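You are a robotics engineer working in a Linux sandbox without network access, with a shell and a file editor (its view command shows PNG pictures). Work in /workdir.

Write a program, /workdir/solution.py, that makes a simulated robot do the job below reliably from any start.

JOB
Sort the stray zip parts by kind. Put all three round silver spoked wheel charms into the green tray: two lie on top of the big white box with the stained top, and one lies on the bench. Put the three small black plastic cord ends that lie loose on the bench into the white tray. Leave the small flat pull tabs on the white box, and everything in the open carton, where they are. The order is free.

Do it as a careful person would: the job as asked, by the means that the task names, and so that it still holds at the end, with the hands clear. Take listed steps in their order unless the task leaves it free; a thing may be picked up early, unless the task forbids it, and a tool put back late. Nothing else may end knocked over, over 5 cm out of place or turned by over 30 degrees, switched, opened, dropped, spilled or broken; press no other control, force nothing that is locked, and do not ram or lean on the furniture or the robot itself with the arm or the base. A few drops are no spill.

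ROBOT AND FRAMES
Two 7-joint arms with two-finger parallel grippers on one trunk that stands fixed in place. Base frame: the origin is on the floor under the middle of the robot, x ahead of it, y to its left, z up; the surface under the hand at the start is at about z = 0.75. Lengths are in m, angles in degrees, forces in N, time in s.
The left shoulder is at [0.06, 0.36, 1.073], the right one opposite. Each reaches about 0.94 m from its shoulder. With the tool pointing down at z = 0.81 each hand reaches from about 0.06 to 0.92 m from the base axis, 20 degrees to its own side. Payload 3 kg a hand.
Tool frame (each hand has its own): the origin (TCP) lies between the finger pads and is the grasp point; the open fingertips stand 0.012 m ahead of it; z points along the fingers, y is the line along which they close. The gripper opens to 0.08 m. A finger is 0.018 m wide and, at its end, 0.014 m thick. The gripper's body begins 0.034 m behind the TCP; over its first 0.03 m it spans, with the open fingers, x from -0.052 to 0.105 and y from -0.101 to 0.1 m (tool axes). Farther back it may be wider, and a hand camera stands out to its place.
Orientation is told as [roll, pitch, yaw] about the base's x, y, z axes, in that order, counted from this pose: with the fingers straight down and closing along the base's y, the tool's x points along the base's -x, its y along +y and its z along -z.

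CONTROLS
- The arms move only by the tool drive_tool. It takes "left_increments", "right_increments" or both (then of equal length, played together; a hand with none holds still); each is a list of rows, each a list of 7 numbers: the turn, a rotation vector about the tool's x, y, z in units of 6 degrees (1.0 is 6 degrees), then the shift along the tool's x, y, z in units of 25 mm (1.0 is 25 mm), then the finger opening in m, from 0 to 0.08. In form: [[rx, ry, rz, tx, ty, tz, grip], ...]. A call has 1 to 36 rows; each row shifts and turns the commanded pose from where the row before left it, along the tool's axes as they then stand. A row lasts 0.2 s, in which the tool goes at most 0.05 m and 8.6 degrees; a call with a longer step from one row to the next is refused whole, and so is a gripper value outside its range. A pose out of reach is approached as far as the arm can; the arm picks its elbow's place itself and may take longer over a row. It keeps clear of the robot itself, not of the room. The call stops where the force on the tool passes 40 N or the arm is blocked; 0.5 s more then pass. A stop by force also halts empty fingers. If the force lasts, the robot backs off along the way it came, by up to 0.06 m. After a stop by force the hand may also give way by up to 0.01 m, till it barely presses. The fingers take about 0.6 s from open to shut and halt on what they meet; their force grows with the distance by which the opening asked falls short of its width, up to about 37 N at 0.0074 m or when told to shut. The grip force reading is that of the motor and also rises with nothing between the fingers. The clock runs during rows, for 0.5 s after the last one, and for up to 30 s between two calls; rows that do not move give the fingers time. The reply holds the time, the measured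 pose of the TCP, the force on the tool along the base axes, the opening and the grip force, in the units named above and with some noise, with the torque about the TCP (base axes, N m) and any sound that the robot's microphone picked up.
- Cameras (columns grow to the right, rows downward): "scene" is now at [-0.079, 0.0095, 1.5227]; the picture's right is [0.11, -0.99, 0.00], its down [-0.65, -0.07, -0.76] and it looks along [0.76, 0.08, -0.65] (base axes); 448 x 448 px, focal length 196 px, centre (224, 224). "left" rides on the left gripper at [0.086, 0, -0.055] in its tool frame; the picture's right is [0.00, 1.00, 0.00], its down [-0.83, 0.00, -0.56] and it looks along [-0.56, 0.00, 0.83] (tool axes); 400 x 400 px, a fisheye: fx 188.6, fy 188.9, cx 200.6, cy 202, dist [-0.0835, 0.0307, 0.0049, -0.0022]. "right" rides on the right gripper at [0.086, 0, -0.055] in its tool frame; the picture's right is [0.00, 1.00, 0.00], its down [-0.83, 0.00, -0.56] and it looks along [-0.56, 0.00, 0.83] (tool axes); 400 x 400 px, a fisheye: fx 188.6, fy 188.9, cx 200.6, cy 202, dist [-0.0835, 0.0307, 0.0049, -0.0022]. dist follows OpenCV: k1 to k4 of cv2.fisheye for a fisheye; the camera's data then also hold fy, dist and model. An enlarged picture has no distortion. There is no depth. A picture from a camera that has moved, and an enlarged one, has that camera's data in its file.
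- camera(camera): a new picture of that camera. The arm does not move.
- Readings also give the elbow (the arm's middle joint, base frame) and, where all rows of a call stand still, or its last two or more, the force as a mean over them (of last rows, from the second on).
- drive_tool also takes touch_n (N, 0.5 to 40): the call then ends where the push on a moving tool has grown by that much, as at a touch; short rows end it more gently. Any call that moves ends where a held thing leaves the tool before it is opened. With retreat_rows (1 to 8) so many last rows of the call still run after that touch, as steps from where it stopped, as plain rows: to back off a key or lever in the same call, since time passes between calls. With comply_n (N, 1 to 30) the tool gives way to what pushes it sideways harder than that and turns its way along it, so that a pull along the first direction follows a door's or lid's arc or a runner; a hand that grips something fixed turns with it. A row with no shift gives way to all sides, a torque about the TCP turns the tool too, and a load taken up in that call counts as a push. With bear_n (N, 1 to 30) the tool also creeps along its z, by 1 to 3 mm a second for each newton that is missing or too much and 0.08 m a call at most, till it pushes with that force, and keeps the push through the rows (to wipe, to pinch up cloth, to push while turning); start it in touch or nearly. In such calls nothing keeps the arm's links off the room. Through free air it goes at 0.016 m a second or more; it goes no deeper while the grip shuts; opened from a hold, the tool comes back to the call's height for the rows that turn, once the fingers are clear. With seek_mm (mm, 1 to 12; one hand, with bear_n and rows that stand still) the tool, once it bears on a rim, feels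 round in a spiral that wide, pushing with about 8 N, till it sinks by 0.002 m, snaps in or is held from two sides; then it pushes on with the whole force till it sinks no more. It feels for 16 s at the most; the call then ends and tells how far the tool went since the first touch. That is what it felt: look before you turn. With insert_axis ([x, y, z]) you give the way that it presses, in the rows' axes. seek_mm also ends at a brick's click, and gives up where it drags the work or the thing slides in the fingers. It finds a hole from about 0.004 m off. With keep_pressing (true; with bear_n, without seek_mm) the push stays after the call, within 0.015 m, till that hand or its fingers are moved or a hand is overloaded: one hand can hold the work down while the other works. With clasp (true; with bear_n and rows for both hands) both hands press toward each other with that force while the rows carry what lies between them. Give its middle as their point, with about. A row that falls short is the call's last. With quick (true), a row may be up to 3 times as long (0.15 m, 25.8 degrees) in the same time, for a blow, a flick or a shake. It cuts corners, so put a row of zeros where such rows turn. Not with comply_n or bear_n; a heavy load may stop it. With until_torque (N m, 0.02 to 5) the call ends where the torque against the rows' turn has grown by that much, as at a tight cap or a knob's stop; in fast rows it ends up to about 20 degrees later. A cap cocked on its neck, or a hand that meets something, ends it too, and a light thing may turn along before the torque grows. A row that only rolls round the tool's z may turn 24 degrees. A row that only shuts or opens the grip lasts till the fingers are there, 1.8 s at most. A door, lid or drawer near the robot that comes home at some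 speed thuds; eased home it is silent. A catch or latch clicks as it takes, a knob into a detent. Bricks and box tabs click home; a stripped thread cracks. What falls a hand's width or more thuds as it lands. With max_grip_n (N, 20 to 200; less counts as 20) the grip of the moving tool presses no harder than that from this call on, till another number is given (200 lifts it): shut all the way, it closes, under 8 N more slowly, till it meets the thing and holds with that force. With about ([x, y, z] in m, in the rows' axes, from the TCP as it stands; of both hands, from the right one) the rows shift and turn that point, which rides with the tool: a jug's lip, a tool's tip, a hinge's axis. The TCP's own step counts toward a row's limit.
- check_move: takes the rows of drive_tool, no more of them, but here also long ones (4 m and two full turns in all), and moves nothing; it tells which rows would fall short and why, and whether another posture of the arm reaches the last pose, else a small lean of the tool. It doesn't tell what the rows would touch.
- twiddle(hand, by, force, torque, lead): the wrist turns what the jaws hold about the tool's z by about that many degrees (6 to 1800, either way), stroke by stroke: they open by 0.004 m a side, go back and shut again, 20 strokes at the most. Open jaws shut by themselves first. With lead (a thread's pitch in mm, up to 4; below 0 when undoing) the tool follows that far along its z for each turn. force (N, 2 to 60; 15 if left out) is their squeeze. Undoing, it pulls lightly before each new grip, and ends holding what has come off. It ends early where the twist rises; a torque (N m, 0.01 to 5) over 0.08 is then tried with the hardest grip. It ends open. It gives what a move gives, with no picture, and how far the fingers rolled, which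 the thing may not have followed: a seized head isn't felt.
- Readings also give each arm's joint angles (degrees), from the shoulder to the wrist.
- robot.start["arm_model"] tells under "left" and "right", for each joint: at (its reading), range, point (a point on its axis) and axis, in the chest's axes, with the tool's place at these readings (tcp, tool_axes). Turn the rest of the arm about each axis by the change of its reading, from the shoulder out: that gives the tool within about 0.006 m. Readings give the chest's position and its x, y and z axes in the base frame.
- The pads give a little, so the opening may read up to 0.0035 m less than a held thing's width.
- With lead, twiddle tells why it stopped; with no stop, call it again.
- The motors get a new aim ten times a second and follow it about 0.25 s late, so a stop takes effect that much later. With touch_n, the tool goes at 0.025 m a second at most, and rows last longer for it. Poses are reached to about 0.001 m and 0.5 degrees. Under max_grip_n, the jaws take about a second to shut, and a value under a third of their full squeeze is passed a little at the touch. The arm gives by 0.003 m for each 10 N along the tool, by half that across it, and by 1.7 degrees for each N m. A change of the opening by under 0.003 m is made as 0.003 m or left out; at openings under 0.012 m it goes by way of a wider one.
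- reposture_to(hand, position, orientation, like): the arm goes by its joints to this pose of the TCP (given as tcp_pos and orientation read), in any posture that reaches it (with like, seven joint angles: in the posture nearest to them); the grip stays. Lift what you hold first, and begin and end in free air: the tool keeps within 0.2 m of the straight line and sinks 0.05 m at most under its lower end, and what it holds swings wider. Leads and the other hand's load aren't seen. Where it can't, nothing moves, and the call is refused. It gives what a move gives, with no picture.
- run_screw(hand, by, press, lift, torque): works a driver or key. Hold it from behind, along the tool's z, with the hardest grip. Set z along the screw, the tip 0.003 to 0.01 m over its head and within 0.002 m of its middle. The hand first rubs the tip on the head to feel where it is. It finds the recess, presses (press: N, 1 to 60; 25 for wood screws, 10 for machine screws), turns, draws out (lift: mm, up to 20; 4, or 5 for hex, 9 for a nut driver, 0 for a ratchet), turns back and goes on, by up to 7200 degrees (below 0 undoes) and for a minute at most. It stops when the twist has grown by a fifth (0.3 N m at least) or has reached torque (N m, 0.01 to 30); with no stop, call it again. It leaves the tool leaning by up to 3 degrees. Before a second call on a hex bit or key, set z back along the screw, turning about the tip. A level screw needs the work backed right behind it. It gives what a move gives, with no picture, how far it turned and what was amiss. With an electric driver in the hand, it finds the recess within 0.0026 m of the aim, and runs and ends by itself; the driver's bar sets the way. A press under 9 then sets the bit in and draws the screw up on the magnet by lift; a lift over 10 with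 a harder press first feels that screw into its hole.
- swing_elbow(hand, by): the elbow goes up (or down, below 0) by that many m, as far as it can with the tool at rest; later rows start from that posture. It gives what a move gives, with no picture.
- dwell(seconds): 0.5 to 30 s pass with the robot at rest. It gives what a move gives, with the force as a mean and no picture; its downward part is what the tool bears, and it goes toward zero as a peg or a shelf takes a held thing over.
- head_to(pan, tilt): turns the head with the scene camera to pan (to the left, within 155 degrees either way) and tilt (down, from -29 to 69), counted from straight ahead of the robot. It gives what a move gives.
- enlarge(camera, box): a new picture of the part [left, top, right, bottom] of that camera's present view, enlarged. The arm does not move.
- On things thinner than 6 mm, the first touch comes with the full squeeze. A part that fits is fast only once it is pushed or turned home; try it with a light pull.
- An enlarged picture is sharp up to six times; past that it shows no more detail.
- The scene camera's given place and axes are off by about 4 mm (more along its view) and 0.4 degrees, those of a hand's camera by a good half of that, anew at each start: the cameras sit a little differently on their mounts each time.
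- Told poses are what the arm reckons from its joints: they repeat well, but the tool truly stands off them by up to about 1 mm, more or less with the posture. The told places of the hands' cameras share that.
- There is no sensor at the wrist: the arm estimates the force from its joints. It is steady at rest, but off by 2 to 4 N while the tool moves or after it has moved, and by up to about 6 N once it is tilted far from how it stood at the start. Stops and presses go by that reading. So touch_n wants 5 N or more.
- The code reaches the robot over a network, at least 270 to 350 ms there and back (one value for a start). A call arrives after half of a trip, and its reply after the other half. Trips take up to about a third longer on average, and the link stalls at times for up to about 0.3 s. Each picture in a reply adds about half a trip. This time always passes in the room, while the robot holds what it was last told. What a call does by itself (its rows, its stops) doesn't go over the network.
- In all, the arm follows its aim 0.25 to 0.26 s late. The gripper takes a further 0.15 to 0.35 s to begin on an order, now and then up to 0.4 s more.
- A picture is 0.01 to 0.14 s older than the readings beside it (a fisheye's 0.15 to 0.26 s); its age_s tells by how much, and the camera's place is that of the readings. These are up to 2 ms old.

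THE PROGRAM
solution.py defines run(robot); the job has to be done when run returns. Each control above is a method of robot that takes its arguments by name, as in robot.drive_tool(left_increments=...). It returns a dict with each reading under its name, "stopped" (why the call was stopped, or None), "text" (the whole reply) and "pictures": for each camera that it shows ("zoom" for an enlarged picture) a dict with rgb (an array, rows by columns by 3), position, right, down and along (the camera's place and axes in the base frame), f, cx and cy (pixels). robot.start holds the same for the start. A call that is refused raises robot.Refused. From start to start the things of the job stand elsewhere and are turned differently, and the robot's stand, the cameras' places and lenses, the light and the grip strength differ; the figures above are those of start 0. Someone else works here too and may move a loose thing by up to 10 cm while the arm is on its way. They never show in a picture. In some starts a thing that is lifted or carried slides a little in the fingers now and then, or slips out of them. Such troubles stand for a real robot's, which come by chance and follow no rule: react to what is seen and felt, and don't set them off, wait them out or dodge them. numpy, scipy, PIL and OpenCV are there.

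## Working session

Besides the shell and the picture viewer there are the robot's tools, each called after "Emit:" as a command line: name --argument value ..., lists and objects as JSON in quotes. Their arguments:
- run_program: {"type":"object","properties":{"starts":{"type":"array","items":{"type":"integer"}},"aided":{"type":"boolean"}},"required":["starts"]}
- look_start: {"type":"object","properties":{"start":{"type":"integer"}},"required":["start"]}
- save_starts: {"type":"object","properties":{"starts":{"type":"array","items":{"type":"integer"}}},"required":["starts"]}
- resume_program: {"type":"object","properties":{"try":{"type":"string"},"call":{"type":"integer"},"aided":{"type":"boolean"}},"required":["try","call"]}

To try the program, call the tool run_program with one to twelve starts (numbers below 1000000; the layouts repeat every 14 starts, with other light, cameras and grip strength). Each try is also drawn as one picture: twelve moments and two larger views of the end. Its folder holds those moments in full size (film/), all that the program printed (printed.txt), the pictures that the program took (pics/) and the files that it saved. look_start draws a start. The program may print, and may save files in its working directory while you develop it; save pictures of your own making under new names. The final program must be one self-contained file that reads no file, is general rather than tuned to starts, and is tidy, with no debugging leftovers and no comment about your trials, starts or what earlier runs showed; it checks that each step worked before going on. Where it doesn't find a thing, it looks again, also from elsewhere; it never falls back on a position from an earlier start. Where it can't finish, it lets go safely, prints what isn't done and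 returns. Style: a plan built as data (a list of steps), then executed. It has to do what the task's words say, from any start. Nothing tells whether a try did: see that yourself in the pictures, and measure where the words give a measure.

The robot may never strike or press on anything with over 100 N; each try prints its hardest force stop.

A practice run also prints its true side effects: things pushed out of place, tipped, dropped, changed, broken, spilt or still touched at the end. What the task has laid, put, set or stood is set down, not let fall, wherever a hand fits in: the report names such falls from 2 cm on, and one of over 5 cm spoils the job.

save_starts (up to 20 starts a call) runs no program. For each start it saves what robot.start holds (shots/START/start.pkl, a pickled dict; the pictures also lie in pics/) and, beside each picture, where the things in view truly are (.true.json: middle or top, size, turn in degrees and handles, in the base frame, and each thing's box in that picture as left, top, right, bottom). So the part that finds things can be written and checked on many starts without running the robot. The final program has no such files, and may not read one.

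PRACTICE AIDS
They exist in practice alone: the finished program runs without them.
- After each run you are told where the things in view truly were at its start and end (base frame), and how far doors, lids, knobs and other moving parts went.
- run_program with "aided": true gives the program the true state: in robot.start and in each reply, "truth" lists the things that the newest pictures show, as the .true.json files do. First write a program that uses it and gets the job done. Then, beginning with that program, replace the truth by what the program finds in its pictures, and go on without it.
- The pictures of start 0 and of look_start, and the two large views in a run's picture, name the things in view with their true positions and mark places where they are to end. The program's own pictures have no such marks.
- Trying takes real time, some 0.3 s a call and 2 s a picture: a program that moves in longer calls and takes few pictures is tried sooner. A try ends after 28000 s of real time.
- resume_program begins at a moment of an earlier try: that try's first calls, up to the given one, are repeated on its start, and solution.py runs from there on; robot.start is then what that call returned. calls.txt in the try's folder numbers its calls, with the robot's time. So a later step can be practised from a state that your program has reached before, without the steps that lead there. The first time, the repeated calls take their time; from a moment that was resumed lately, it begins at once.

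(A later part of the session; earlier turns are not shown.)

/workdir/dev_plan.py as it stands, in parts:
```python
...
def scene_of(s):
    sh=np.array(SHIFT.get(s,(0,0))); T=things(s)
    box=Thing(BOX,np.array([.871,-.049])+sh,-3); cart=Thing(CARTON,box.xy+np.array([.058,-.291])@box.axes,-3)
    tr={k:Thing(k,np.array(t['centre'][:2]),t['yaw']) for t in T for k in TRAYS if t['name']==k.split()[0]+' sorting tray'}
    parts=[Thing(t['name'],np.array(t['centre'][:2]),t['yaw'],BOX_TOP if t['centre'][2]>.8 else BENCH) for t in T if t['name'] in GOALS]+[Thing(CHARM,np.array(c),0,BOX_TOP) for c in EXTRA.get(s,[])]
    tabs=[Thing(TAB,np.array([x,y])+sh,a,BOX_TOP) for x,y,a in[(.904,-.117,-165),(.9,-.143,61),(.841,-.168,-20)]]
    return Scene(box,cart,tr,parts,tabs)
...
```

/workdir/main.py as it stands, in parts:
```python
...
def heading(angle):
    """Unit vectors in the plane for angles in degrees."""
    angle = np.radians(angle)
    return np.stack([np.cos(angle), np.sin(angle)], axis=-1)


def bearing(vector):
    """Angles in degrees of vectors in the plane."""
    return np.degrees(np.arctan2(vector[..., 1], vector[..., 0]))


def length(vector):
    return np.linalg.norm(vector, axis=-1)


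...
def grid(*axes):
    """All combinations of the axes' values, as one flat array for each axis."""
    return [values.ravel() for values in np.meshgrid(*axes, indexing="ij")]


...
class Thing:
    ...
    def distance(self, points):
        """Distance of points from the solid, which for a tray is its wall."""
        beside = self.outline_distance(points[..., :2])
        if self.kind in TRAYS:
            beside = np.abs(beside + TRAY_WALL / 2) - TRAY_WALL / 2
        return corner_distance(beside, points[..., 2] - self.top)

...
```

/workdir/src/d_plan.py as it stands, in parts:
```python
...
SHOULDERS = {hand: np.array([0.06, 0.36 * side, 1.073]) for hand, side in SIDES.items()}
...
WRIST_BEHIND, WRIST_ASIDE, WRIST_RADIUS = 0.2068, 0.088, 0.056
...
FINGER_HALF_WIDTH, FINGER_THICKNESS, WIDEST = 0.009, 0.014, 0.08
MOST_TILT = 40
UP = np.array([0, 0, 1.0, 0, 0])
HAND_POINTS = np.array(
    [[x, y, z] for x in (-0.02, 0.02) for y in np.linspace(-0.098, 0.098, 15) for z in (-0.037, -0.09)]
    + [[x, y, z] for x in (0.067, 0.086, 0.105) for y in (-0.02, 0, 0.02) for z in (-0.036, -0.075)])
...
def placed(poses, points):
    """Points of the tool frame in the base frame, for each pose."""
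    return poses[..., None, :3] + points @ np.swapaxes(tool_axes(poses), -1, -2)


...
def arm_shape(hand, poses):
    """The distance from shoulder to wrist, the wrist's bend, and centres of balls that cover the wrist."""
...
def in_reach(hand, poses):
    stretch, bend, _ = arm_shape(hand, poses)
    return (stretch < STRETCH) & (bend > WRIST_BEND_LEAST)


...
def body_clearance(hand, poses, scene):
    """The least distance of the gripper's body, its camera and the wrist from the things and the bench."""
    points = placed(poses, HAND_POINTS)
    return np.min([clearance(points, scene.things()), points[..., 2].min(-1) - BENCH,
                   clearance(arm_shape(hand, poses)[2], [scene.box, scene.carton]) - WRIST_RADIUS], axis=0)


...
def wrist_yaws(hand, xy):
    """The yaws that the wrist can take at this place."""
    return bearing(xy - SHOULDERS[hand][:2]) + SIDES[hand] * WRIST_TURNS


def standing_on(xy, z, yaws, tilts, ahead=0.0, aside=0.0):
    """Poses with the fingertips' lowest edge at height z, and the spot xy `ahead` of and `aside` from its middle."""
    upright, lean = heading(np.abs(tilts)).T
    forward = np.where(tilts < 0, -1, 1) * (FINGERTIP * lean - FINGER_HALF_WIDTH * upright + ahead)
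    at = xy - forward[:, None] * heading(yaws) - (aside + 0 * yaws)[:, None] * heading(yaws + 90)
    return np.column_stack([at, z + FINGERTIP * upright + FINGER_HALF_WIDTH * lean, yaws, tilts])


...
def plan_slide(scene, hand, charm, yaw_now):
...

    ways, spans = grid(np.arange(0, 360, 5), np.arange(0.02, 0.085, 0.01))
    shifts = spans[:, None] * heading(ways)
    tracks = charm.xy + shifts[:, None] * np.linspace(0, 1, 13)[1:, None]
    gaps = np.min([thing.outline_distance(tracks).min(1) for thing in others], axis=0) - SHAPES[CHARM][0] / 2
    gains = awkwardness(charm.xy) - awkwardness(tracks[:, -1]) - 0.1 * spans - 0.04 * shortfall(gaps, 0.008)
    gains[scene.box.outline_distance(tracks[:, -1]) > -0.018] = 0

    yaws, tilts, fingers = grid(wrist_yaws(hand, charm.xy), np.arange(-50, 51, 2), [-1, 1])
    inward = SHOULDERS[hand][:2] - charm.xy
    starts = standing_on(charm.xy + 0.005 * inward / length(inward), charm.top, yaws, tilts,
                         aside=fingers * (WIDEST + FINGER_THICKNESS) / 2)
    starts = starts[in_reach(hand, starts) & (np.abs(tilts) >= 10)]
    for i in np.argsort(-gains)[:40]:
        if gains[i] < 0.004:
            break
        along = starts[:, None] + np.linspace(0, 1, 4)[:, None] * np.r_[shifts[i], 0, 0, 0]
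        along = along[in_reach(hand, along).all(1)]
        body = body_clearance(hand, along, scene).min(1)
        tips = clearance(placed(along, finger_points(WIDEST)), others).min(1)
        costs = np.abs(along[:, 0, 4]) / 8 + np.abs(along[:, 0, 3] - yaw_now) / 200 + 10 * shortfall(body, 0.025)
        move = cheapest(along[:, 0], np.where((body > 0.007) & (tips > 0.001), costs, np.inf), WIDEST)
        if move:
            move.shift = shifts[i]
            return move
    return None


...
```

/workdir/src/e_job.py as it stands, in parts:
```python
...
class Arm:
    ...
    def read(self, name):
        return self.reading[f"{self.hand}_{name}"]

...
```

```bash
cd /workdir && cat src/e_job.py; cat shim.py build.sh dev_plan.py
```

```text
# ---------------------------------------------------------------------------------------- moving

GRIP_FORCE = 25
LEVEL_AXES = np.diag([-1.0, 1.0, -1.0])  # the tool's axes at roll, pitch and yaw 0


class Arm:
    """One arm, with its latest readings and what it holds."""

    def __init__(self, robot, hand):
        self.robot, self.hand = robot, hand
        self.reading = robot.start
        self.grip = self.width
        self.load = None

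    def read(self, name):
        return self.reading[f"{self.hand}_{name}"]

    @property
    def width(self):
        return float(np.clip(self.read("grip_width"), 0, WIDEST))

    @property
    def axes(self):
        return Rotation.from_euler("xyz", self.read("orientation"), degrees=True).as_matrix() @ LEVEL_AXES

    @property
    def pose(self):
        at, axes = np.array(self.read("tcp_pos")), self.axes
        by_joint = bearing(at[:2] - SHOULDERS[self.hand][:2]) + SIDES[self.hand] * self.read("joint angles")[6]
        yaw = by_joint + wrap(bearing(axes[:2, 1]) - 90 - by_joint)
        return np.r_[at, yaw, np.degrees(np.arctan2(axes[:2, 2] @ heading(yaw), -axes[2, 2]))]

    def send(self, rows, **options):
        """Plays rows and returns why they were stopped, or None. Notices a load that has slipped out."""
        for first in range(0, len(rows), 36):
            increments = {f"{self.hand}_increments": rows[first:first + 36]}
            self.reading = self.robot.drive_tool(**increments, max_grip_n=GRIP_FORCE, **options)
            if self.load and self.width < 0.5 * SHAPES[CORD_END][1]:
                kind, self.load = self.load.part.kind, None
                raise Trouble(f"the {kind} slipped out of the {self.hand} hand")
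            if self.reading["stopped"]:
                return self.reading["stopped"]
        return None

    def drive(self, poses, stride=0.035, **options):
        """Goes through the poses in straight lines; returns why it was stopped, or None."""
        rows, last, axes = [], self.pose, self.axes
        for goal in poses:
            count = int(max(length((goal - last)[:3]) / stride, length((goal - last)[3:]) / 7.6)) + 1
            for pose in np.linspace(last, goal, count + 1)[1:]:
                turn = Rotation.from_matrix(axes.T @ tool_axes(pose)).as_rotvec(degrees=True)
                turn *= min(1, 8.5 / (length(turn) + 1e-9))
                rows.append(np.r_[turn / 6, (pose - last)[:3] @ axes / 0.025, self.grip].tolist())
                last, axes = pose, axes @ Rotation.from_rotvec(turn, degrees=True).as_matrix()
        return self.send(rows, **options)

    def go(self, *poses, stride=0.035):
        """Goes through the poses, and makes sure that it has arrived."""
        for _ in range(3):
            stopped = self.drive(poses, stride)
            if stopped:
                raise Trouble(f"the {self.hand} arm was {stopped}")
            miss = self.pose - poses[-1]
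            if length(miss[:3]) < 0.003 and length(miss[3:]) < 2:
                return
            poses = poses[-1:]
        raise Trouble(f"the {self.hand} arm did not get where it was sent")

    def lower_onto(self, pose):
        """Sinks toward the pose until it touches; returns by how much it stands higher than the pose."""
        if not self.drive([pose + 0.005 * UP], 0.005, touch_n=8):
            if not self.drive([pose - 0.005 * UP], 0.001, touch_n=5):
                self.drive([pose])
        return self.pose[2] - pose[2]

    def set_jaws(self, opening):
        self.grip = float(opening)
        self.send([[0.0] * 6 + [self.grip]] * 2)

    def picture(self):
        self.reading = self.robot.camera(camera=self.hand)
        return {**self.reading["pictures"][self.hand], "hand": (self.axes, self.width, bool(self.load))}


# ---------------------------------------------------------------------------------------- the job

REST = {hand: np.array([0.40, 0.42 * side, 1.18, 0, 0]) for hand, side in SIDES.items()}
WORK_AREA = (np.array([0.34, -0.50]), np.array([1.12, 0.50]))
NEAR_AREA = (np.array([0.34, -0.50]), np.array([0.84, 0.50]))
CLOSE_UPS = [(0.54, 0.0), (0.54, -0.31), (0.54, 0.31), (0.90, -0.16), (0.90, 0.17)]
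HEAD_POSES = [(0, 43), (12, 50), (-12, 36)]
SEARCH_SPOTS = [(0.44, 0.32), (0.66, 0.32), (0.66, 0.08), (0.44, 0.08)]  # for the left hand; mirrored for the right
LOOK_FROM, HOVER = 0.06, 0.035
MOST_ROUNDS = 14


@dataclass
class Step:
    """One line of the plan: `action` names the method of Job that carries it out."""
    action: str
    hand: str
    part: Thing


class Job:
    def __init__(self, robot):
        self.robot = robot
        self.arms = {hand: Arm(robot, hand) for hand in SIDES}
        self.scene = None
        self.bumps = []

    # ------------------------------------------------------------------ looking

    def survey(self, attempt):
        """Finds everything anew with the head camera, and with the hands' cameras what it does not show."""
        for arm in self.arms.values():
            self.rest(arm)
        pictures = self.head_pictures(*HEAD_POSES[attempt % len(HEAD_POSES)])
        box = find_container(pictures, BOX, WORK_AREA)
        carton = box and find_carton(pictures, box)
        green = carton and find_container(pictures, GREEN_TRAY, NEAR_AREA, [box, carton])
        white = green and find_container(pictures, WHITE_TRAY, NEAR_AREA, [box, carton, green])
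        if not white:
            raise Trouble("the box, the carton and the two trays are not all to be seen")
        self.scene = Scene(box, carton, {GREEN_TRAY: green, WHITE_TRAY: white}, bumps=self.bumps)
        self.scene.follow(self.scene.find_on_box(pictures) + self.scene.find_on_bench(pictures, NEAR_AREA))
        if not self.scene.strays() and not self.all_found():
            self.search()

    def all_found(self):
        return all(self.scene.count(kind) == PARTS_OF_A_KIND for kind in GOALS)

    def head_pictures(self, pan, tilt):
        """Enlarged pictures that cover the work area, then the whole view."""
        self.robot.head_to(pan=pan, tilt=tilt)
        whole = self.robot.camera(camera="scene")["pictures"]["scene"]
        pictures = []
        for spot in CLOSE_UPS:
            point = np.array([*spot, BENCH + 0.03])
            col, row, _ = project(whole, point)
            half = 0.2 * whole["f"] / ((point - whole["position"]) @ whole["along"])
            box = np.clip([col - half, row - half, col + half, row + half], 0, len(whole["rgb"]))
            pictures.append(self.robot.enlarge(camera="scene", box=box.astype(int).tolist())["pictures"]["zoom"])
        return pictures + [whole]

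    def search(self):
        """Looks into the trays, over the box and over the bench from close by, until every part is found."""
        spots = [(tray.xy, BENCH) for tray in self.scene.trays.values()]
        spots.append((self.scene.box.xy - [0.1, 0], BOX_TOP))
        spots += [(np.array(spot) * [1, side], BENCH) for side in SIDES.values() for spot in SEARCH_SPOTS]
        for xy, floor in spots:
            if self.all_found():
                break
            arm = self.use("left" if xy[1] > 0 else "right")
            self.travel(arm, np.r_[xy, floor + 0.12, 0, 0])
            self.look(arm, xy, floor)

    def look(self, arm, xy, floor):
        """Brings the scene up to date round a spot of the bench or box; returns the things seen."""
        scene, pictures = self.scene, [arm.picture()]
        if floor == BOX_TOP:
            box = refit(pictures, scene.box, 0.025)
            if box.score > MATCH_NEEDED[BOX]:
                scene.move_box(box)
            return scene.follow(scene.find_on_box(pictures))
        seen = []
        for kind, tray in scene.trays.items():
            if tray.outline_distance(xy) < 0.1:
                others = [scene.box, scene.carton, *(other for other in scene.trays.values() if other is not tray)]
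                found = find_container(pictures, kind, around(tray.xy, 0.19), others)
                if found:
                    tray.xy, tray.yaw = found.xy, found.yaw
                    seen.append(tray)
        return seen + scene.follow(scene.find_on_bench(pictures, around(xy, 0.15)))

    def aim(self, arm, target, planner):
        """Brings the hand before the target and looks, until a move planned anew agrees with where the hand is."""
        move, extra = planner(), 0.0
        for _ in range(6):
            if not move:
                raise Trouble(f"the {arm.hand} hand has no clear way to the {target.kind}")
            if not arm.load:
                arm.grip = move.opening
            expected = target.xy
            self.travel(arm, backed_off(move.pose, LOOK_FROM + extra) + extra * UP)
            if target not in self.look(arm, target.xy, target.foot):
                if extra > 0.04:
                    break
                extra += 0.03
                continue
            move = planner()
            if move and length(target.xy - expected) < 0.03:
                return move
            extra = 0.0
        raise Trouble(f"the {target.kind} is not where it was")

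    # ------------------------------------------------------------------ getting about

    def travel(self, arm, goal):
        opening = max(arm.width, arm.grip)
        arm.go(*plan_route(self.scene, arm.hand, arm.pose, goal, opening, arm.load))

    def rest(self, arm):
        """Takes the hand up and out of the way."""
        pose, goal = arm.pose, REST[arm.hand]
        if length((pose - goal)[:3]) > 0.02:
            arm.go(pose + max(BOX_TOP + 0.12 - pose[2], 0) * UP, goal)

    def use(self, hand):
        """The arm of that hand, once the other one is out of its way."""
        for other in self.arms.values():
            if other.hand != hand:
                self.rest(other)
        return self.arms[hand]

    def come_down(self, arm, move, tolerance):
        """Lowers the hand to the move's pose, and backs off if it meets something on the way."""
        above = move.pose + HOVER * UP
        if not arm.load:
            arm.grip = move.opening
        if length((arm.pose - above)[3:]) > 15:
            self.travel(arm, above)
        else:
            arm.go(above)
        high = arm.lower_onto(move.pose)
        if high > tolerance:
            arm.go(arm.pose + HOVER * UP)
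            raise Trouble(f"the {arm.hand} hand met something {high * 1000:.0f} mm above its aim")

    # ------------------------------------------------------------------ the plan's actions

    def slide_closer(self, hand, charm):
        arm = self.use(hand)

        def grasp():
            return plan_grasp(self.scene, hand, charm, arm.pose[3])

        for _ in range(5):
            move = self.aim(arm, charm, lambda: grasp() or plan_slide(self.scene, hand, charm, arm.pose[3]))
            if move.shift is None:
                return
            self.come_down(arm, move, 0.003)
            pressing = np.r_[move.pose[:2], arm.pose[2] - 0.0015, move.pose[3:]]
            arm.drive([pressing, pressing + np.r_[move.shift, 0, 0, 0]], 0.004)
            arm.go(arm.pose + HOVER * UP)
            charm.xy = charm.xy + move.shift
        raise Trouble("the wheel charm does not come within reach")

    def pick_up(self, hand, part):
        arm = self.use(hand)
        move = self.aim(arm, part, lambda: plan_grasp(self.scene, hand, part, arm.pose[3]))
        self.come_down(arm, move, 0.7 * SHAPES[part.kind][2])
        arm.set_jaws(0)
        long, wide = SHAPES[part.kind][:2]
        if not wide - 0.004 < arm.width < long + 0.003:
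            arm.set_jaws(move.opening)
            arm.go(arm.pose + HOVER * UP)
            raise Trouble(f"the jaws did not close on the {part.kind}")
        arm.load = load_of(part, arm.pose, arm.width)
        self.scene.parts.remove(part)
        arm.go(arm.pose + HOVER * UP, stride=0.012)

    def put_in_tray(self, hand, part):
        arm, tray = self.arms[hand], self.scene.trays[GOALS[part.kind]]
        self.release(arm, self.aim(arm, tray, lambda: plan_release(self.scene, hand, arm.load, tray, arm.pose[3])))

    def put_on_bench(self, hand, part):
        arm = self.arms[hand]
        move = plan_release(self.scene, hand, arm.load, None, arm.pose[3])
        if not move:
            raise Trouble(f"there is no free spot on the bench for the {part.kind}")
        self.travel(arm, move.pose + HOVER * UP)
        self.release(arm, move)

    def release(self, arm, move):
        self.come_down(arm, move, 0.012)
        load, arm.load = arm.load, None
        arm.set_jaws(move.opening)
        rested = placed(arm.pose, load.points)
        load.part.xy, load.part.foot = rested.mean(0)[:2], BENCH + TRAY_FLOOR
        self.scene.parts.append(load.part)
        arm.go(arm.pose + (HOVER + 0.01) * UP, stride=0.015)

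    # ------------------------------------------------------------------ planning and running

    def steps_for(self, part):
        """The cheapest steps that take one part to its tray, or at least to where the other hand gets it."""
        scene, choices = self.scene, []
        for hand in SIDES:
            actions, move = ["pick_up"], plan_grasp(scene, hand, part, 0)
            if not move and part.foot == BOX_TOP:
                actions, move = ["slide_closer", "pick_up"], plan_slide(scene, hand, part, 0)
            if not move:
                continue
            load = load_of(part, move.pose, SHAPES[part.kind][1])
            release = plan_release(scene, hand, load, scene.trays[GOALS[part.kind]], move.pose[3])
            actions.append("put_in_tray" if release else "put_on_bench")
            cost = move.cost + 20 * len(actions) + (release.cost if release else 100)
            choices.append((cost, [Step(action, hand, part) for action in actions]))
        return min(choices, key=lambda choice: choice[0], default=(0, []))[1]

    def make_plan(self):
        """The list of steps: the charms first, as they can be pinched from any side, and near ones before far ones."""
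        chains = [steps for steps in map(self.steps_for, self.scene.strays()) if steps]
        chains.sort(key=lambda steps: (steps[0].part.kind != CHARM, steps[0].part.foot, steps[0].hand, steps[0].part.xy[0]))
        return [step for steps in chains for step in steps]

    def execute(self, plan):
        for step in plan:
            print(f"{step.action}: {step.part.kind}, {step.hand} hand")
            getattr(self, step.action)(step.hand, step.part)

    def empty_hands(self):
        """Sets down whatever is still held."""
        for arm in self.arms.values():
            if arm.load:
                try:
                    self.put_on_bench(arm.hand, arm.load.part)
                except (Trouble, self.robot.Refused) as trouble:
                    print(trouble)

    def run(self):
        for attempt in range(MOST_ROUNDS):
            try:
                self.survey(attempt)
                if self.all_found() and not self.scene.strays():
                    print("done: the charms are in the green tray and the cord ends in the white tray")
                    break
                self.execute(self.make_plan())
            except (Trouble, self.robot.Refused) as trouble:
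                print(trouble)
                self.empty_hands()
        for arm in self.arms.values():
            self.rest(arm)


def run(robot):
    Job(robot).run()


# ---- DEV SHIM
import pickle as _pk, time as _tm
_LOG=[]; _T={}
def _sh(t): return (t.kind[:5]+t.kind[-1],*np.round(t.xy,4).tolist(),round(t.yaw),round(t.foot,3),round(t.score,2))
class _R:
    def __init__(s,r): s.r=r; s.start=r.start; s.Refused=r.Refused; s.last=r.start; s.n=0
    def __getattr__(s,n):
        f=getattr(s.r,n)
        def g(**k):
            o=f(**k); s.last=o; s.n+=1
            if n=='drive_tool':
                h='left' if 'left_increments' in k else 'right'
                print('   #%d t%.1f'%(s.n,o['time']),h[0],len(k[h+'_increments']),'T' if 'touch_n' in k else '-',o[h+'_tcp_pos'],o[h+'_orientation'],'w',o[h+'_grip_width'],'F',o[h+'_wrist_force'],'q',[round(x) for x in o[h+'_joint angles']],(o['stopped'] or '')[:110])
            if n in('camera','enlarge'): _T.setdefault('acc',[]).extend(o.get('truth') or [])
            return o
        return g
_hp=Job.head_pictures
def _hp2(s,*a):
    _T['acc']=[]; p=_hp(s,*a); _LOG.append(dict(kind='survey',pictures=p,truth=_T['acc'],n=s.robot.n)); return p
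Job.head_pictures=_hp2
_sv=Job.survey
def _sv2(s,a):
    t=_tm.process_time(); _sv(s,a); print('  SURVEY %.1fs'%(_tm.process_time()-t),[_sh(t) for t in s.scene.things()])
Job.survey=_sv2
_pic=Arm.picture
def _pic2(s):
    _T['acc']=[]; p=_pic(s); _LOG.append(dict(kind='hand',hand=s.hand,pictures=[p],truth=_T['acc'],n=s.robot.n,pose=s.pose)); return p
Arm.picture=_pic2
_lk=Job.look
def _lk2(s,arm,xy,floor):
    import copy
    sc=_pk.dumps([(t.kind,t.xy,t.yaw,t.foot) for t in s.scene.things()])
    t=_tm.process_time(); r=_lk(s,arm,xy,floor); _LOG[-1].update(xy=xy,floor=floor,scene=sc)
    print('  LOOK #%d %.1fs'%(s.robot.n,_tm.process_time()-t),np.round(xy,4),[_sh(t) for t in r]); return r
Job.look=_lk2
_cd=Job.come_down
def _cd2(s,arm,move,tol):
    print('  MOVE',np.round(move.pose,4).tolist(),round(move.opening,4),round(move.cost,2),move.shift); return _cd(s,arm,move,tol)
Job.come_down=_cd2
def run(robot):
    try: Job(_R(robot)).run()
    finally: _pk.dump(_LOG,open('log.pkl','wb')); print('CPU',_tm.process_time())
#!/bin/bash
cd /workdir; cat src/[a-e]_*.py > main.py
if [ "$1" = final ]; then cp main.py solution.py; else cat main.py shim.py > solution.py; fi
import time,pickle,sys
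from main import *
from truth import things
EXTRA={1:[(.892,-.026)],4:[(.905,-.127)],8:[(.911,.058)]}
SHIFT={4:(.05,0),10:(0,-.05),11:(0,-.05),12:(.05,-.05)}
def scene_of(s):
    sh=np.array(SHIFT.get(s,(0,0))); T=things(s)
    box=Thing(BOX,np.array([.871,-.049])+sh,-3); cart=Thing(CARTON,box.xy+np.array([.058,-.291])@box.axes,-3)
    tr={k:Thing(k,np.array(t['centre'][:2]),t['yaw']) for t in T for k in TRAYS if t['name']==k.split()[0]+' sorting tray'}
    parts=[Thing(t['name'],np.array(t['centre'][:2]),t['yaw'],BOX_TOP if t['centre'][2]>.8 else BENCH) for t in T if t['name'] in GOALS]+[Thing(CHARM,np.array(c),0,BOX_TOP) for c in EXTRA.get(s,[])]
    tabs=[Thing(TAB,np.array([x,y])+sh,a,BOX_TOP) for x,y,a in[(.904,-.117,-165),(.9,-.143,61),(.841,-.168,-20)]]
    return Scene(box,cart,tr,parts,tabs)
if __name__=='__main__':
  for s in map(int,sys.argv[1:]):
    j=Job.__new__(Job); j.scene=sc=scene_of(s); t0=time.time(); plan=j.make_plan(); print('==',s,round(time.time()-t0,1),'s',len(sc.parts),'parts',sum(p.action=='pick_up' for p in plan))
    for st in plan:
        p=st.part
        if st.action=='slide_closer':
            for i in range(4):
                if plan_grasp(sc,st.hand,p,0): break
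                m=plan_slide(sc,st.hand,p,0)
                if not m: print('  NO SLIDE'); break
                print('  slide',p.xy.round(3),m.pose[3:].round(),m.shift.round(3),round(m.cost,1),body_clearance(st.hand,m.pose,sc).round(3)); p.xy=p.xy+m.shift
        if st.action=='pick_up':
            m=plan_grasp(sc,st.hand,p,0); ld=load_of(p,m.pose,SHAPES[p.kind][1]); sc.parts.remove(p)
            print('  ',st.hand[0],p.kind[:4],p.xy.round(3),m.pose[3:].round(),round(m.opening,3),round(m.cost,1),end=' -> ')
        if st.action.startswith('put'):
            tr=sc.trays[GOALS[p.kind]]; r=plan_release(sc,st.hand,ld,tr,m.pose[3]); p.xy=placed(r.pose,ld.points).mean(0)[:2]; p.foot=.754; sc.parts.append(p)
            print(st.action[4:6],((p.xy-tr.xy)@tr.axes.T).round(3),r.pose[3:].round(),round(r.cost,1))
```

View /workdir/start0/pics/000_scene.png

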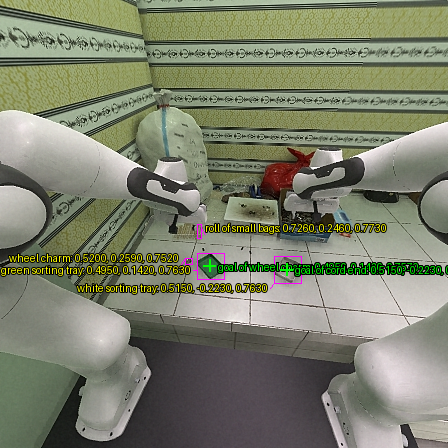

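```bash
cd /workdir && ls runs runs/* | head -60; cat truth.py; cat search2.py | head -60
```

```text
runs:
002_start6
003_start2
004_start15
004_start18
004_start22
005_start0
006_start0
006_start6

runs/002_start6:
a.pkl
b.pkl
c.pkl
calls.txt
d.pkl
e.pkl
f.pkl
film
film.png
g.pkl
h.pkl
pics
printed.txt
solution.py

runs/003_start2:
calls.txt
film
film.png
pics
printed.txt
solution.py

runs/004_start15:
calls.txt
film
film.png
pics
printed.txt
solution.py
survey.pkl

runs/004_start18:
calls.txt
film
film.png
pics
printed.txt
solution.py
survey.pkl

runs/004_start22:
calls.txt
film
film.png
pics
printed.txt
solution.py
survey.pkl
import json,pickle,glob,numpy as np
def things(s):
    out=[]
    for c in ['scene','left','right']:
        for t in json.load(open(f'/workdir/shots/{s}/pics/000_{c}.true.json'))['things']:
            if not any(o['name']==t['name'] and o['centre']==t['centre'] for o in out): out.append(t)
    return out
if __name__=='__main__':
  for s in range(14):
    d=pickle.load(open(f'shots/{s}/start.pkl','rb'))
    print('==',s,d['left_tcp_pos'],d['left_orientation'],d['right_tcp_pos'],d['right_orientation'],d['head pan, tilt'],d['chest position'],d['pictures']['scene']['position'],d['pictures']['scene']['f'],d['pictures']['left']['f'])
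    for t in sorted(things(s),key=lambda t:t['name']):
        if 'roll' in t['name']: continue
        print('   ',t['name'],t['centre'],t['size'],t['yaw'],t['tilt'])
    r=[t['centre'] for t in things(s) if 'roll' in t['name']]
    print('    rolls',np.min(r,0) if r else None,np.max(r,0) if r else None)
import numpy as np
from scipy.spatial.transform import Rotation as Rot
R0=np.diag([-1.,1,-1])
SH={'left':np.array([.06,.36,1.073]),'right':np.array([.06,-.36,1.073])}
def sdf(P,c,half,yaw):
    a=np.radians(yaw); d=P-c
    q=np.stack([d[...,0]*np.cos(a)+d[...,1]*np.sin(a),-d[...,0]*np.sin(a)+d[...,1]*np.cos(a),d[...,2]],-1)
    q=np.abs(q)-half
    return np.linalg.norm(np.maximum(q,0),axis=-1)+np.minimum(q.max(-1),0)
body=np.array([[x,y,z] for x in(-.02,.02) for y in np.linspace(-.097,.097,21) for z in(-.037,-.07,-.1)]+[[x,y,-.04] for x in(.07,.105) for y in(-.02,.02)])
def arm(p,R,S):
    z=R[:,:,2]; j7=p-.2068*z; d=S-j7; u=d-(d*z).sum(-1,keepdims=True)*z; u/=np.linalg.norm(u,axis=-1,keepdims=True)
    w=j7+.088*u; ax=np.cross(z,u); f=S-w; wd=np.linalg.norm(f,axis=-1); f/=wd[:,None]
    pts=np.stack([w+a*ax+b*f for a in(-.06,0,.06) for b in(0,.08,.16)]+[j7,p-.14*z],1)
    return wd,pts
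def run(c,h,shift=(0,0),mode='grasp',offs=(0,),side=(0,),tmax=60):
    c=np.array(c); s=np.array([*shift,0]); S=SH[h]
    box=(np.array([.871,-.049,.795])+s,np.array([.1195,.151,.045]),-3)
    cart=(np.array([.885,-.345,.8215])+s,np.array([.16,.14,.0715]),-3)
    az=np.degrees(np.arctan2(*(c-S[:2])[::-1]))
    G=np.array([(g,t,r,o,sd) for sd in side for g in np.arange(-180,180,3) for t in np.arange(-tmax,tmax+1,2) for r in((-3,0,3) if mode=='grasp' else np.arange(-36,37,4)) for o in offs])
    R=Rot.from_euler('xyz',np.c_[G[:,2],-G[:,1],G[:,0]+az],degrees=True).as_matrix()@R0
    w=(.046 if side==(0,) else .08) if mode=='grasp' else mode
    tips=np.array([[x,y,.012] for x in(-.009,.009) for y in(-w/2-.014,-w/2,w/2,w/2+.014)])
    T=np.einsum('nij,kj->nki',R,tips)
    e=np.r_[(c-S[:2])/np.linalg.norm(c-S[:2]),0]
    if mode=='grasp':
        k=np.where(np.abs(G[:,1])>8,np.sign(G[:,1]),0); a=np.einsum('nij,nj->ni',R,np.c_[k*.009,G[:,4],.012+0*k])
        p=np.r_[c,0]-a-G[:,3:4]*e; p[:,2]=.84-T[...,2].min(1)
    else:
        a=T[np.arange(len(T)),T[...,2].argmin(1)]; p=np.r_[c,.844]-a-G[:,3:4]*e
    wd,sp=arm(p,R,S)
    ok=wd<.7175; G,R,p,wd,sp=G[ok],R[ok],p[ok],wd[ok],sp[ok]
    if not ok.any(): print(c,h,'unreachable'); return
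    B=p[:,None]+np.einsum('nij,kj->nki',R,body)
    Fg=p[:,None]+np.einsum('nij,kj->nki',R,np.r_[tips,[[x,y*(w/2+.026),-.03] for x in(-.01,.01) for y in(-1,1)]])
    cl=np.stack([sdf(B,*box).min(1),np.minimum(sdf(B,*cart).min(1),sdf(Fg,*cart).min(1)),sdf(sp,*box).min(1)-.056,sdf(sp,*cart).min(1)-.056],1)
    tabs=[(np.array([x,y,.841])+s,np.array([.014,.0055,.001]),a) for x,y,a in[(.904,-.117,-165),(.9,-.143,61),(.841,-.168,-20)]]
    sw=p[:,None]+np.einsum('nij,kj->nki',R,np.array([[x,y,.012] for x in(-.009,0,.009) for y in np.linspace(-w/2-.014,w/2+.014,21)]))
    cl=np.c_[cl,np.min([sdf(sw,*t).min(1) for t in tabs],0)+.004]
    sc=np.minimum(cl.min(1),.012)-1e-5*np.abs(G[:,1])-1e-5*np.abs(G[:,2])
    i=sc.argmax(); print(c,h,mode,'yaw-az,tilt,roll,off',list(G[i].round(3).astype(float).tolist()),'wd',wd[i].round(4),'clear',cl[i].round(3))

for tmax in (60,50,40):
  for c,sh in [((.946,-.148),(0,0)),((.905,-.127),(.05,0)),((.902,-.163),(.05,-.05))]:
    run(c,'right',sh,side=(-.019,-.01,0,.01,.019),tmax=tmax)
```

```bash
cd /workdir && ./build.sh && cat > t1.py <<'E'
from dev_plan import *
sc=scene_of(6)
for p in sc.parts: print(p.kind,p.xy,p.foot)
def parts(pose):
    P=placed(pose,HAND_POINTS); st,b,balls=arm_shape('right',pose)
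    dc=sc.carton.distance(P); db=sc.box.distance(P)
    return dict(st=round(float(st),4),hc=dc.min().round(4),hcp=HAND_POINTS[dc.argmin()].round(3),hb=db.min().round(4),hbp=HAND_POINTS[db.argmin()].round(3),wc=(sc.carton.distance(balls)-WRIST_RADIUS).round(3),wb=(sc.box.distance(balls)-WRIST_RADIUS).round(3))
print(parts(np.array([.928,-.103,.859,192,-36])))
c=np.array([.946,-.148])
for op in (0.08,0.0):
  yaws,tilts,f=grid(np.arange(-200,230,3),np.arange(-70,71,2),[-1,1] if op else [0])
  inward=SHOULDERS['right'][:2]-c
  st=standing_on(c+0.005*inward/length(inward),.844,yaws,tilts,aside=f*(op+FINGER_THICKNESS)/2)
  ok=in_reach('right',st); st=st[ok]; f=f[ok]
  b=body_clearance('right',st,sc)
  for i in np.argsort(-b)[:12]: print(op,st[i].round(3),f[i],b[i].round(4),parts(st[i])['st'])
E
python3 t1.py
```

```text
wheel charm [ 0.946 -0.148] 0.84
wheel charm [ 0.779 -0.104] 0.84
wheel charm [0.632 0.088] 0.75
cord end [0.533 0.103] 0.75
cord end [0.559 0.068] 0.75
cord end [ 0.52  -0.013] 0.75
{'st': 0.7195, 'hc': np.float64(-0.0044), 'hcp': array([-0.02 ,  0.098, -0.037]), 'hb': np.float64(0.0372), 'hbp': array([-0.02 , -0.098, -0.037]), 'wc': array([0.03 , 0.061, 0.036, 0.071, 0.072, 0.1  , 0.094, 0.054]), 'wb': array([0.084, 0.11 , 0.079, 0.11 , 0.077, 0.117, 0.13 , 0.074])}
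0.08 [ 9.37e-01 -1.02e-01  8.59e-01 -1.79e+02 -5.00e+01] 1 0.0007 0.7163
0.08 [ 9.37e-01 -1.02e-01  8.59e-01  1.81e+02 -5.00e+01] 1 0.0007 0.7163
0.08 [ 9.36e-01 -1.02e-01  8.58e-01  1.81e+02 -5.20e+01] 1 0.0006 0.7149
0.08 [ 9.36e-01 -1.02e-01  8.58e-01 -1.79e+02 -5.20e+01] 1 0.0006 0.7149
0.08 [   0.897   -0.134    0.859 -110.     -42.   ] 1 0.0006 0.7158
0.08 [   0.899   -0.128    0.859 -116.     -36.   ] 1 0.0 0.716
0.08 [   0.898   -0.132    0.859 -113.     -40.   ] 1 -0.0003 0.7141
0.08 [   0.896   -0.135    0.859 -110.     -44.   ] 1 -0.0004 0.714
0.08 [   0.899   -0.129    0.859 -116.     -38.   ] 1 -0.001 0.7134
0.08 [   0.897   -0.132    0.859 -113.     -42.   ] 1 -0.0013 0.712
0.08 [ 9.35e-01 -1.02e-01  8.59e-01 -1.76e+02 -4.80e+01] 1 -0.0013 0.7148
0.08 [ 9.35e-01 -1.02e-01  8.59e-01  1.84e+02 -4.80e+01] 1 -0.0013 0.7148
0.0 [ 9.34e-01 -1.45e-01  8.57e-01  1.51e+02 -7.00e+01] 0 -0.0116 0.7158
0.0 [ 9.34e-01 -1.45e-01  8.57e-01  1.51e+02 -6.80e+01] 0 -0.0117 0.7162
0.0 [ 9.34e-01 -1.46e-01  8.57e-01  1.54e+02 -7.00e+01] 0 -0.0161 0.7113
0.0 [ 9.34e-01 -1.46e-01  8.57e-01  1.54e+02 -6.80e+01] 0 -0.0162 0.7118
0.0 [ 9.35e-01 -1.46e-01  8.57e-01  1.54e+02 -6.60e+01] 0 -0.0163 0.7124
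0.0 [ 9.35e-01 -1.46e-01  8.57e-01  1.54e+02 -6.40e+01] 0 -0.0165 0.7131
0.0 [ 9.35e-01 -1.46e-01  8.58e-01  1.54e+02 -6.20e+01] 0 -0.0166 0.714
0.0 [ 9.36e-01 -1.47e-01  8.58e-01  1.54e+02 -6.00e+01] 0 -0.0168 0.7151
0.0 [ 9.36e-01 -1.47e-01  8.58e-01  1.54e+02 -5.80e+01] 0 -0.0171 0.7162
0.0 [ 9.40e-01 -1.49e-01  8.59e-01  1.93e+02 -4.00e+01] 0 -0.0185 0.7137
0.0 [ 9.40e-01 -1.49e-01  8.59e-01  1.84e+02 -4.00e+01] 0 -0.0185 0.7147
0.0 [ 9.40e-01 -1.49e-01  8.59e-01  1.99e+02 -4.00e+01] 0 -0.0185 0.7141
```

```bash
cd /workdir && python3 - <<'E'
import re
s=open('src/d_plan.py').read()
old=s[s.index("    yaws, tilts, fingers = grid(wrist_yaws(hand, charm.xy)"):s.index("        body = body_clearance(hand, along, scene).min(1)")]
new='''    yaws, tilts, fingers = grid(wrist_yaws(hand, charm.xy), np.r_[-50:-9:2, 10:51:2], [-1, 1])
    centred = standing_on(charm.xy, charm.top, yaws, tilts, aside=fingers * (WIDEST + FINGER_THICKNESS) / 2)
    inward = heading(bearing(SHOULDERS[hand][:2] - charm.xy))
    for i in np.argsort(-gains)[:40]:
        if gains[i] < 0.004:
            break
        lead = 0.008 * heading(bearing(inward + 1.5 * heading(ways[i])))  # the charm trails behind the finger
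        along = centred[:, None] + np.pad(lead + np.linspace(0, 1, 4)[:, None] * shifts[i], ((0, 0), (0, 3)))
        along = along[in_reach(hand, along).all(1)]
'''
s=s.replace(old,new).replace("(body > 0.007) & (tips > 0.001)","(body > 0.004) & (tips > 0.001)").replace("MOST_TILT = 40","MOST_TILT = 46")
open('src/d_plan.py','w').write(s)
s=open('src/e_job.py').read()
s=s.replace("steps[0].part.foot, steps[0].hand, steps[0].part.xy[0]))","steps[0].part.foot, steps[0].part.xy[0]))")
open('src/e_job.py','w').write(s)
E
./build.sh; nproc; for s in 0 1 2 3 4 5 6 7 8 9 10 11 12 13; do (OMP_NUM_THREADS=1 python3 dev_plan.py $s > /tmp/p$s.txt 2>&1 &) ; if (( s % 4 == 3 )); then sleep 25; fi; done; sleep 30; for s in 0 1 2 3 4 5 6 7 8 9 10 11 12 13; do cat /tmp/p$s.txt; done | sed 's/  */ /g'
```

```text
2
== 0 19.1 s 6 parts 6
 l whee [0.52 0.259] [12. 0.] 0.049 0.1 -> in [ 0.03 -0. ] [45. 0.] -0.7
 r whee [ 0.835 -0.05 ] [ 4. 10.] 0.049 1.3 -> in [-0.015 0. ] [0. 6.] -0.4
 l whee [0.899 0.001] [-197. -44.] 0.049 6.5 -> in [-0.03 -0. ] [-135. -18.] 0.5
 l cord [0.602 0.198] [25. 0.] 0.027 0.3 -> in [-0.03 -0. ] [-14. 0.] -1.6
 l cord [ 0.609 -0.048] [17. 0.] 0.027 0.1 -> in [0.03 0. ] [-14. 0.] -1.7
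 l cord [ 0.631 -0.005] [-27. 0.] 0.027 0.2 -> in [0. 0.] [-29. 0.] 0.3
== 1 18.1 s 6 parts 6
 l whee [0.607 0.255] [7. 0.] 0.049 0.1 -> in [-0.03 0. ] [4. 0.] -1.0
 r whee [ 0.892 -0.026] [190. -34.] 0.049 5.2 -> in [ 0.03 -0. ] [184. -30.] -0.4
 l whee [0.907 0.081] [-186. -32.] 0.049 4.9 -> in [-0.015 -0. ] [-176. -6.] 0.8
 l cord [0.532 0.03 ] [-71. 0.] 0.027 0.4 -> in [-0.03 0. ] [-60. 0.] -1.9
 l cord [0.61 0.107] [41. 0.] 0.027 0.3 -> in [ 0.03 -0. ] [-30. 0.] -1.3
 r cord [ 0.64 -0.082] [38. 0.] 0.027 0.3 -> in [0. 0.] [-30. 0.] 1.2
== 2 32.1 s 6 parts 6
 l whee [0.573 0.044] [46. 0.] 0.049 0.3 -> in [-0.015 0. ] [50. 0.] -0.8
 r whee [ 0.77 -0.122] [-53. 0.] 0.049 0.3 -> in [ 0.03 -0. ] [5. 0.] -0.5
 r whee [ 0.921 -0.072] [192. -40.] 0.049 7.8 -> in [-0.03 -0. ] [ 5. -18.] 1.6
 l cord [ 0.552 -0.034] [15. 0.] 0.027 0.2 -> in [-0.03 -0. ] [22. 0.] -1.9
 r cord [0.619 0.004] [-3. 0.] 0.027 0.1 -> in [0.03 0. ] [-8. 0.] -1.9
 r cord [ 0.65 -0.064] [-9. 2.] 0.027 11.6 -> in [ 0. -0.] [-8. 0.] 0.7
== 3 18.7 s 6 parts 6
 l whee [0.628 0.176] [0. 0.] 0.049 0.0 -> in [0.015 0. ] [-3. 0.] -0.8
 r whee [ 0.771 -0.137] [-67. 0.] 0.049 0.3 -> in [-0.03 0. ] [132. 0.] 0.9
 r whee [ 0.848 -0.13 ] [124. -44.] 0.049 6.9 -> in [ 0.015 -0.009] [222. -12.] 3.2
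 l cord [0.516 0.095] [-54. 0.] 0.027 0.3 -> in [-0.03 -0. ] [-76. 0.] -1.8
 r cord [ 0.613 -0.116] [12. 0.] 0.027 0.3 -> in [ 0.03 -0. ] [74. 0.] -1.4
 r cord [0.652 0.052] [41. 0.] 0.027 0.3 -> in [-0. 0.] [74. 0.] 0.8
== 4 35.6 s 6 parts 6
 r whee [ 0.703 -0.082] [-1. 0.] 0.049 0.1 -> in [-0.015 0. ] [-26. 0.] -0.6
 l whee [0.867 0.007] [-18. 26.] 0.049 4.1 -> in [0.03 0. ] [-71. 6.] -0.0
 slide [ 0.905 -0.127] [39. 18.] [-0.04 0.057] 2.8 0.02
 r whee [ 0.865 -0.07 ] [ 2. 18.] 0.049 2.3 -> in [-0.03 0. ] [109. 0.] 0.5
 r cord [0.59 0.077] [82. 0.] 0.027 0.4 -> in [-0.03 -0. ] [75. 0.] -1.9
 r cord [0.611 0.003] [63. 0.] 0.027 0.5 -> in [0.03 0. ] [75. 0.] -1.9
 r cord [0.627 0.042] [23. 0.] 0.027 0.1 -> in [0. 0.] [75. 0.] 1.1
== 5 35.0 s 6 parts 6
 l whee [ 0.651 -0.075] [-42. 0.] 0.049 0.4 -> in [-0.015 0. ] [-58. 0.] -0.7
 r whee [ 0.779 -0.045] [-0. 0.] 0.049 0.0 -> in [ 0.03 -0. ] [77. 0.] -0.3
 l whee [0.783 0.033] [-0. 0.] 0.049 0.0 -> in [-0.03 0. ] [-103. 18.] 1.3
 r cord [0.574 0.082] [77. 0.] 0.027 0.4 -> in [-0.03 0. ] [70. 0.] -1.9
 r cord [0.623 0.009] [81. 0.] 0.027 0.4 -> in [0.03 0. ] [70. 0.] -1.9
 r cord [ 0.641 -0.042] [-25. 0.] 0.027 0.1 -> in [-0.015 -0.018] [-20. 0.] 1.1
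== 6 36.6 s 6 parts 6
 l whee [0.632 0.088] [-1. 0.] 0.049 0.0 -> in [0.03 0. ] [-19. 0.] -0.9
 r whee [ 0.779 -0.104] [-46. 0.] 0.049 0.2 -> in [-0.03 0. ] [-19. 0.] -0.8
 slide [ 0.946 -0.148] [181. -50.] [-0.007 0.019] 12.7 0.006
 slide [ 0.939 -0.129] [207. -38.] [-0.009 0.049] 8.5 0.012
 slide [ 0.93 -0.08] [210. -36.] [-0.06 0.005] 5.7 0.022
 r whee [ 0.871 -0.075] [175. -20.] 0.049 3.5 -> in [0.015 0. ] [161. 0.] 0.5
 r cord [ 0.52 -0.013] [55. 0.] 0.027 0.3 -> in [-0.03 -0. ] [57. 0.] -2.0
 r cord [0.533 0.103] [80. 0.] 0.027 0.6 -> in [0.03 0. ] [57. 0.] -1.8
 r cord [0.559 0.068] [71. 0.] 0.027 0.4 -> in [0. 0.] [57. 0.] 0.7
== 7 28.2 s 6 parts 6
 r whee [ 0.62 -0.087] [2. 0.] 0.049 0.2 -> in [0.015 0. ] [37. 0.] -0.5
 l whee [0.778 0.059] [1. 0.] 0.049 0.0 -> in [-0.03 -0. ] [-98. 0.] -0.1
 r whee [ 0.886 -0.013] [191. -34.] 0.049 5.2 -> in [ 0.03 -0. ] [ 82. -12.] 0.7
 r cord [0.6 0.124] [24. 0.] 0.027 0.2 -> in [-0.03 0. ] [59. 0.] -1.6
 r cord [ 0.612 -0.237] [-47. 0.] 0.027 0.3 -> in [ 0.015 -0. ] [-46. 0.] -1.0
 l cord [ 0.654 -0.001] [-49. 6.] 0.027 2.3 -> in [-0.015 0.018] [-31. 0.] 2.4
== 12 19.7 s 4 parts 4
 l whee [ 0.596 -0.076] [3. 0.] 0.049 0.0 -> in [-0.03 -0. ] [11. 0.] -1.0
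 l whee [0.865 0.029] [-16. 22.] 0.049 2.8 -> in [ 0.03 -0. ] [11. 18.] -0.5
 r whee [ 0.902 -0.163] [139. -44.] 0.049 7.2 -> in [0.015 0. ] [191. -18.] 1.3
 r cord [0.57 0.077] [71. 0.] 0.027 0.4 -> in [-0.03 0. ] [26. 0.] -1.6
```

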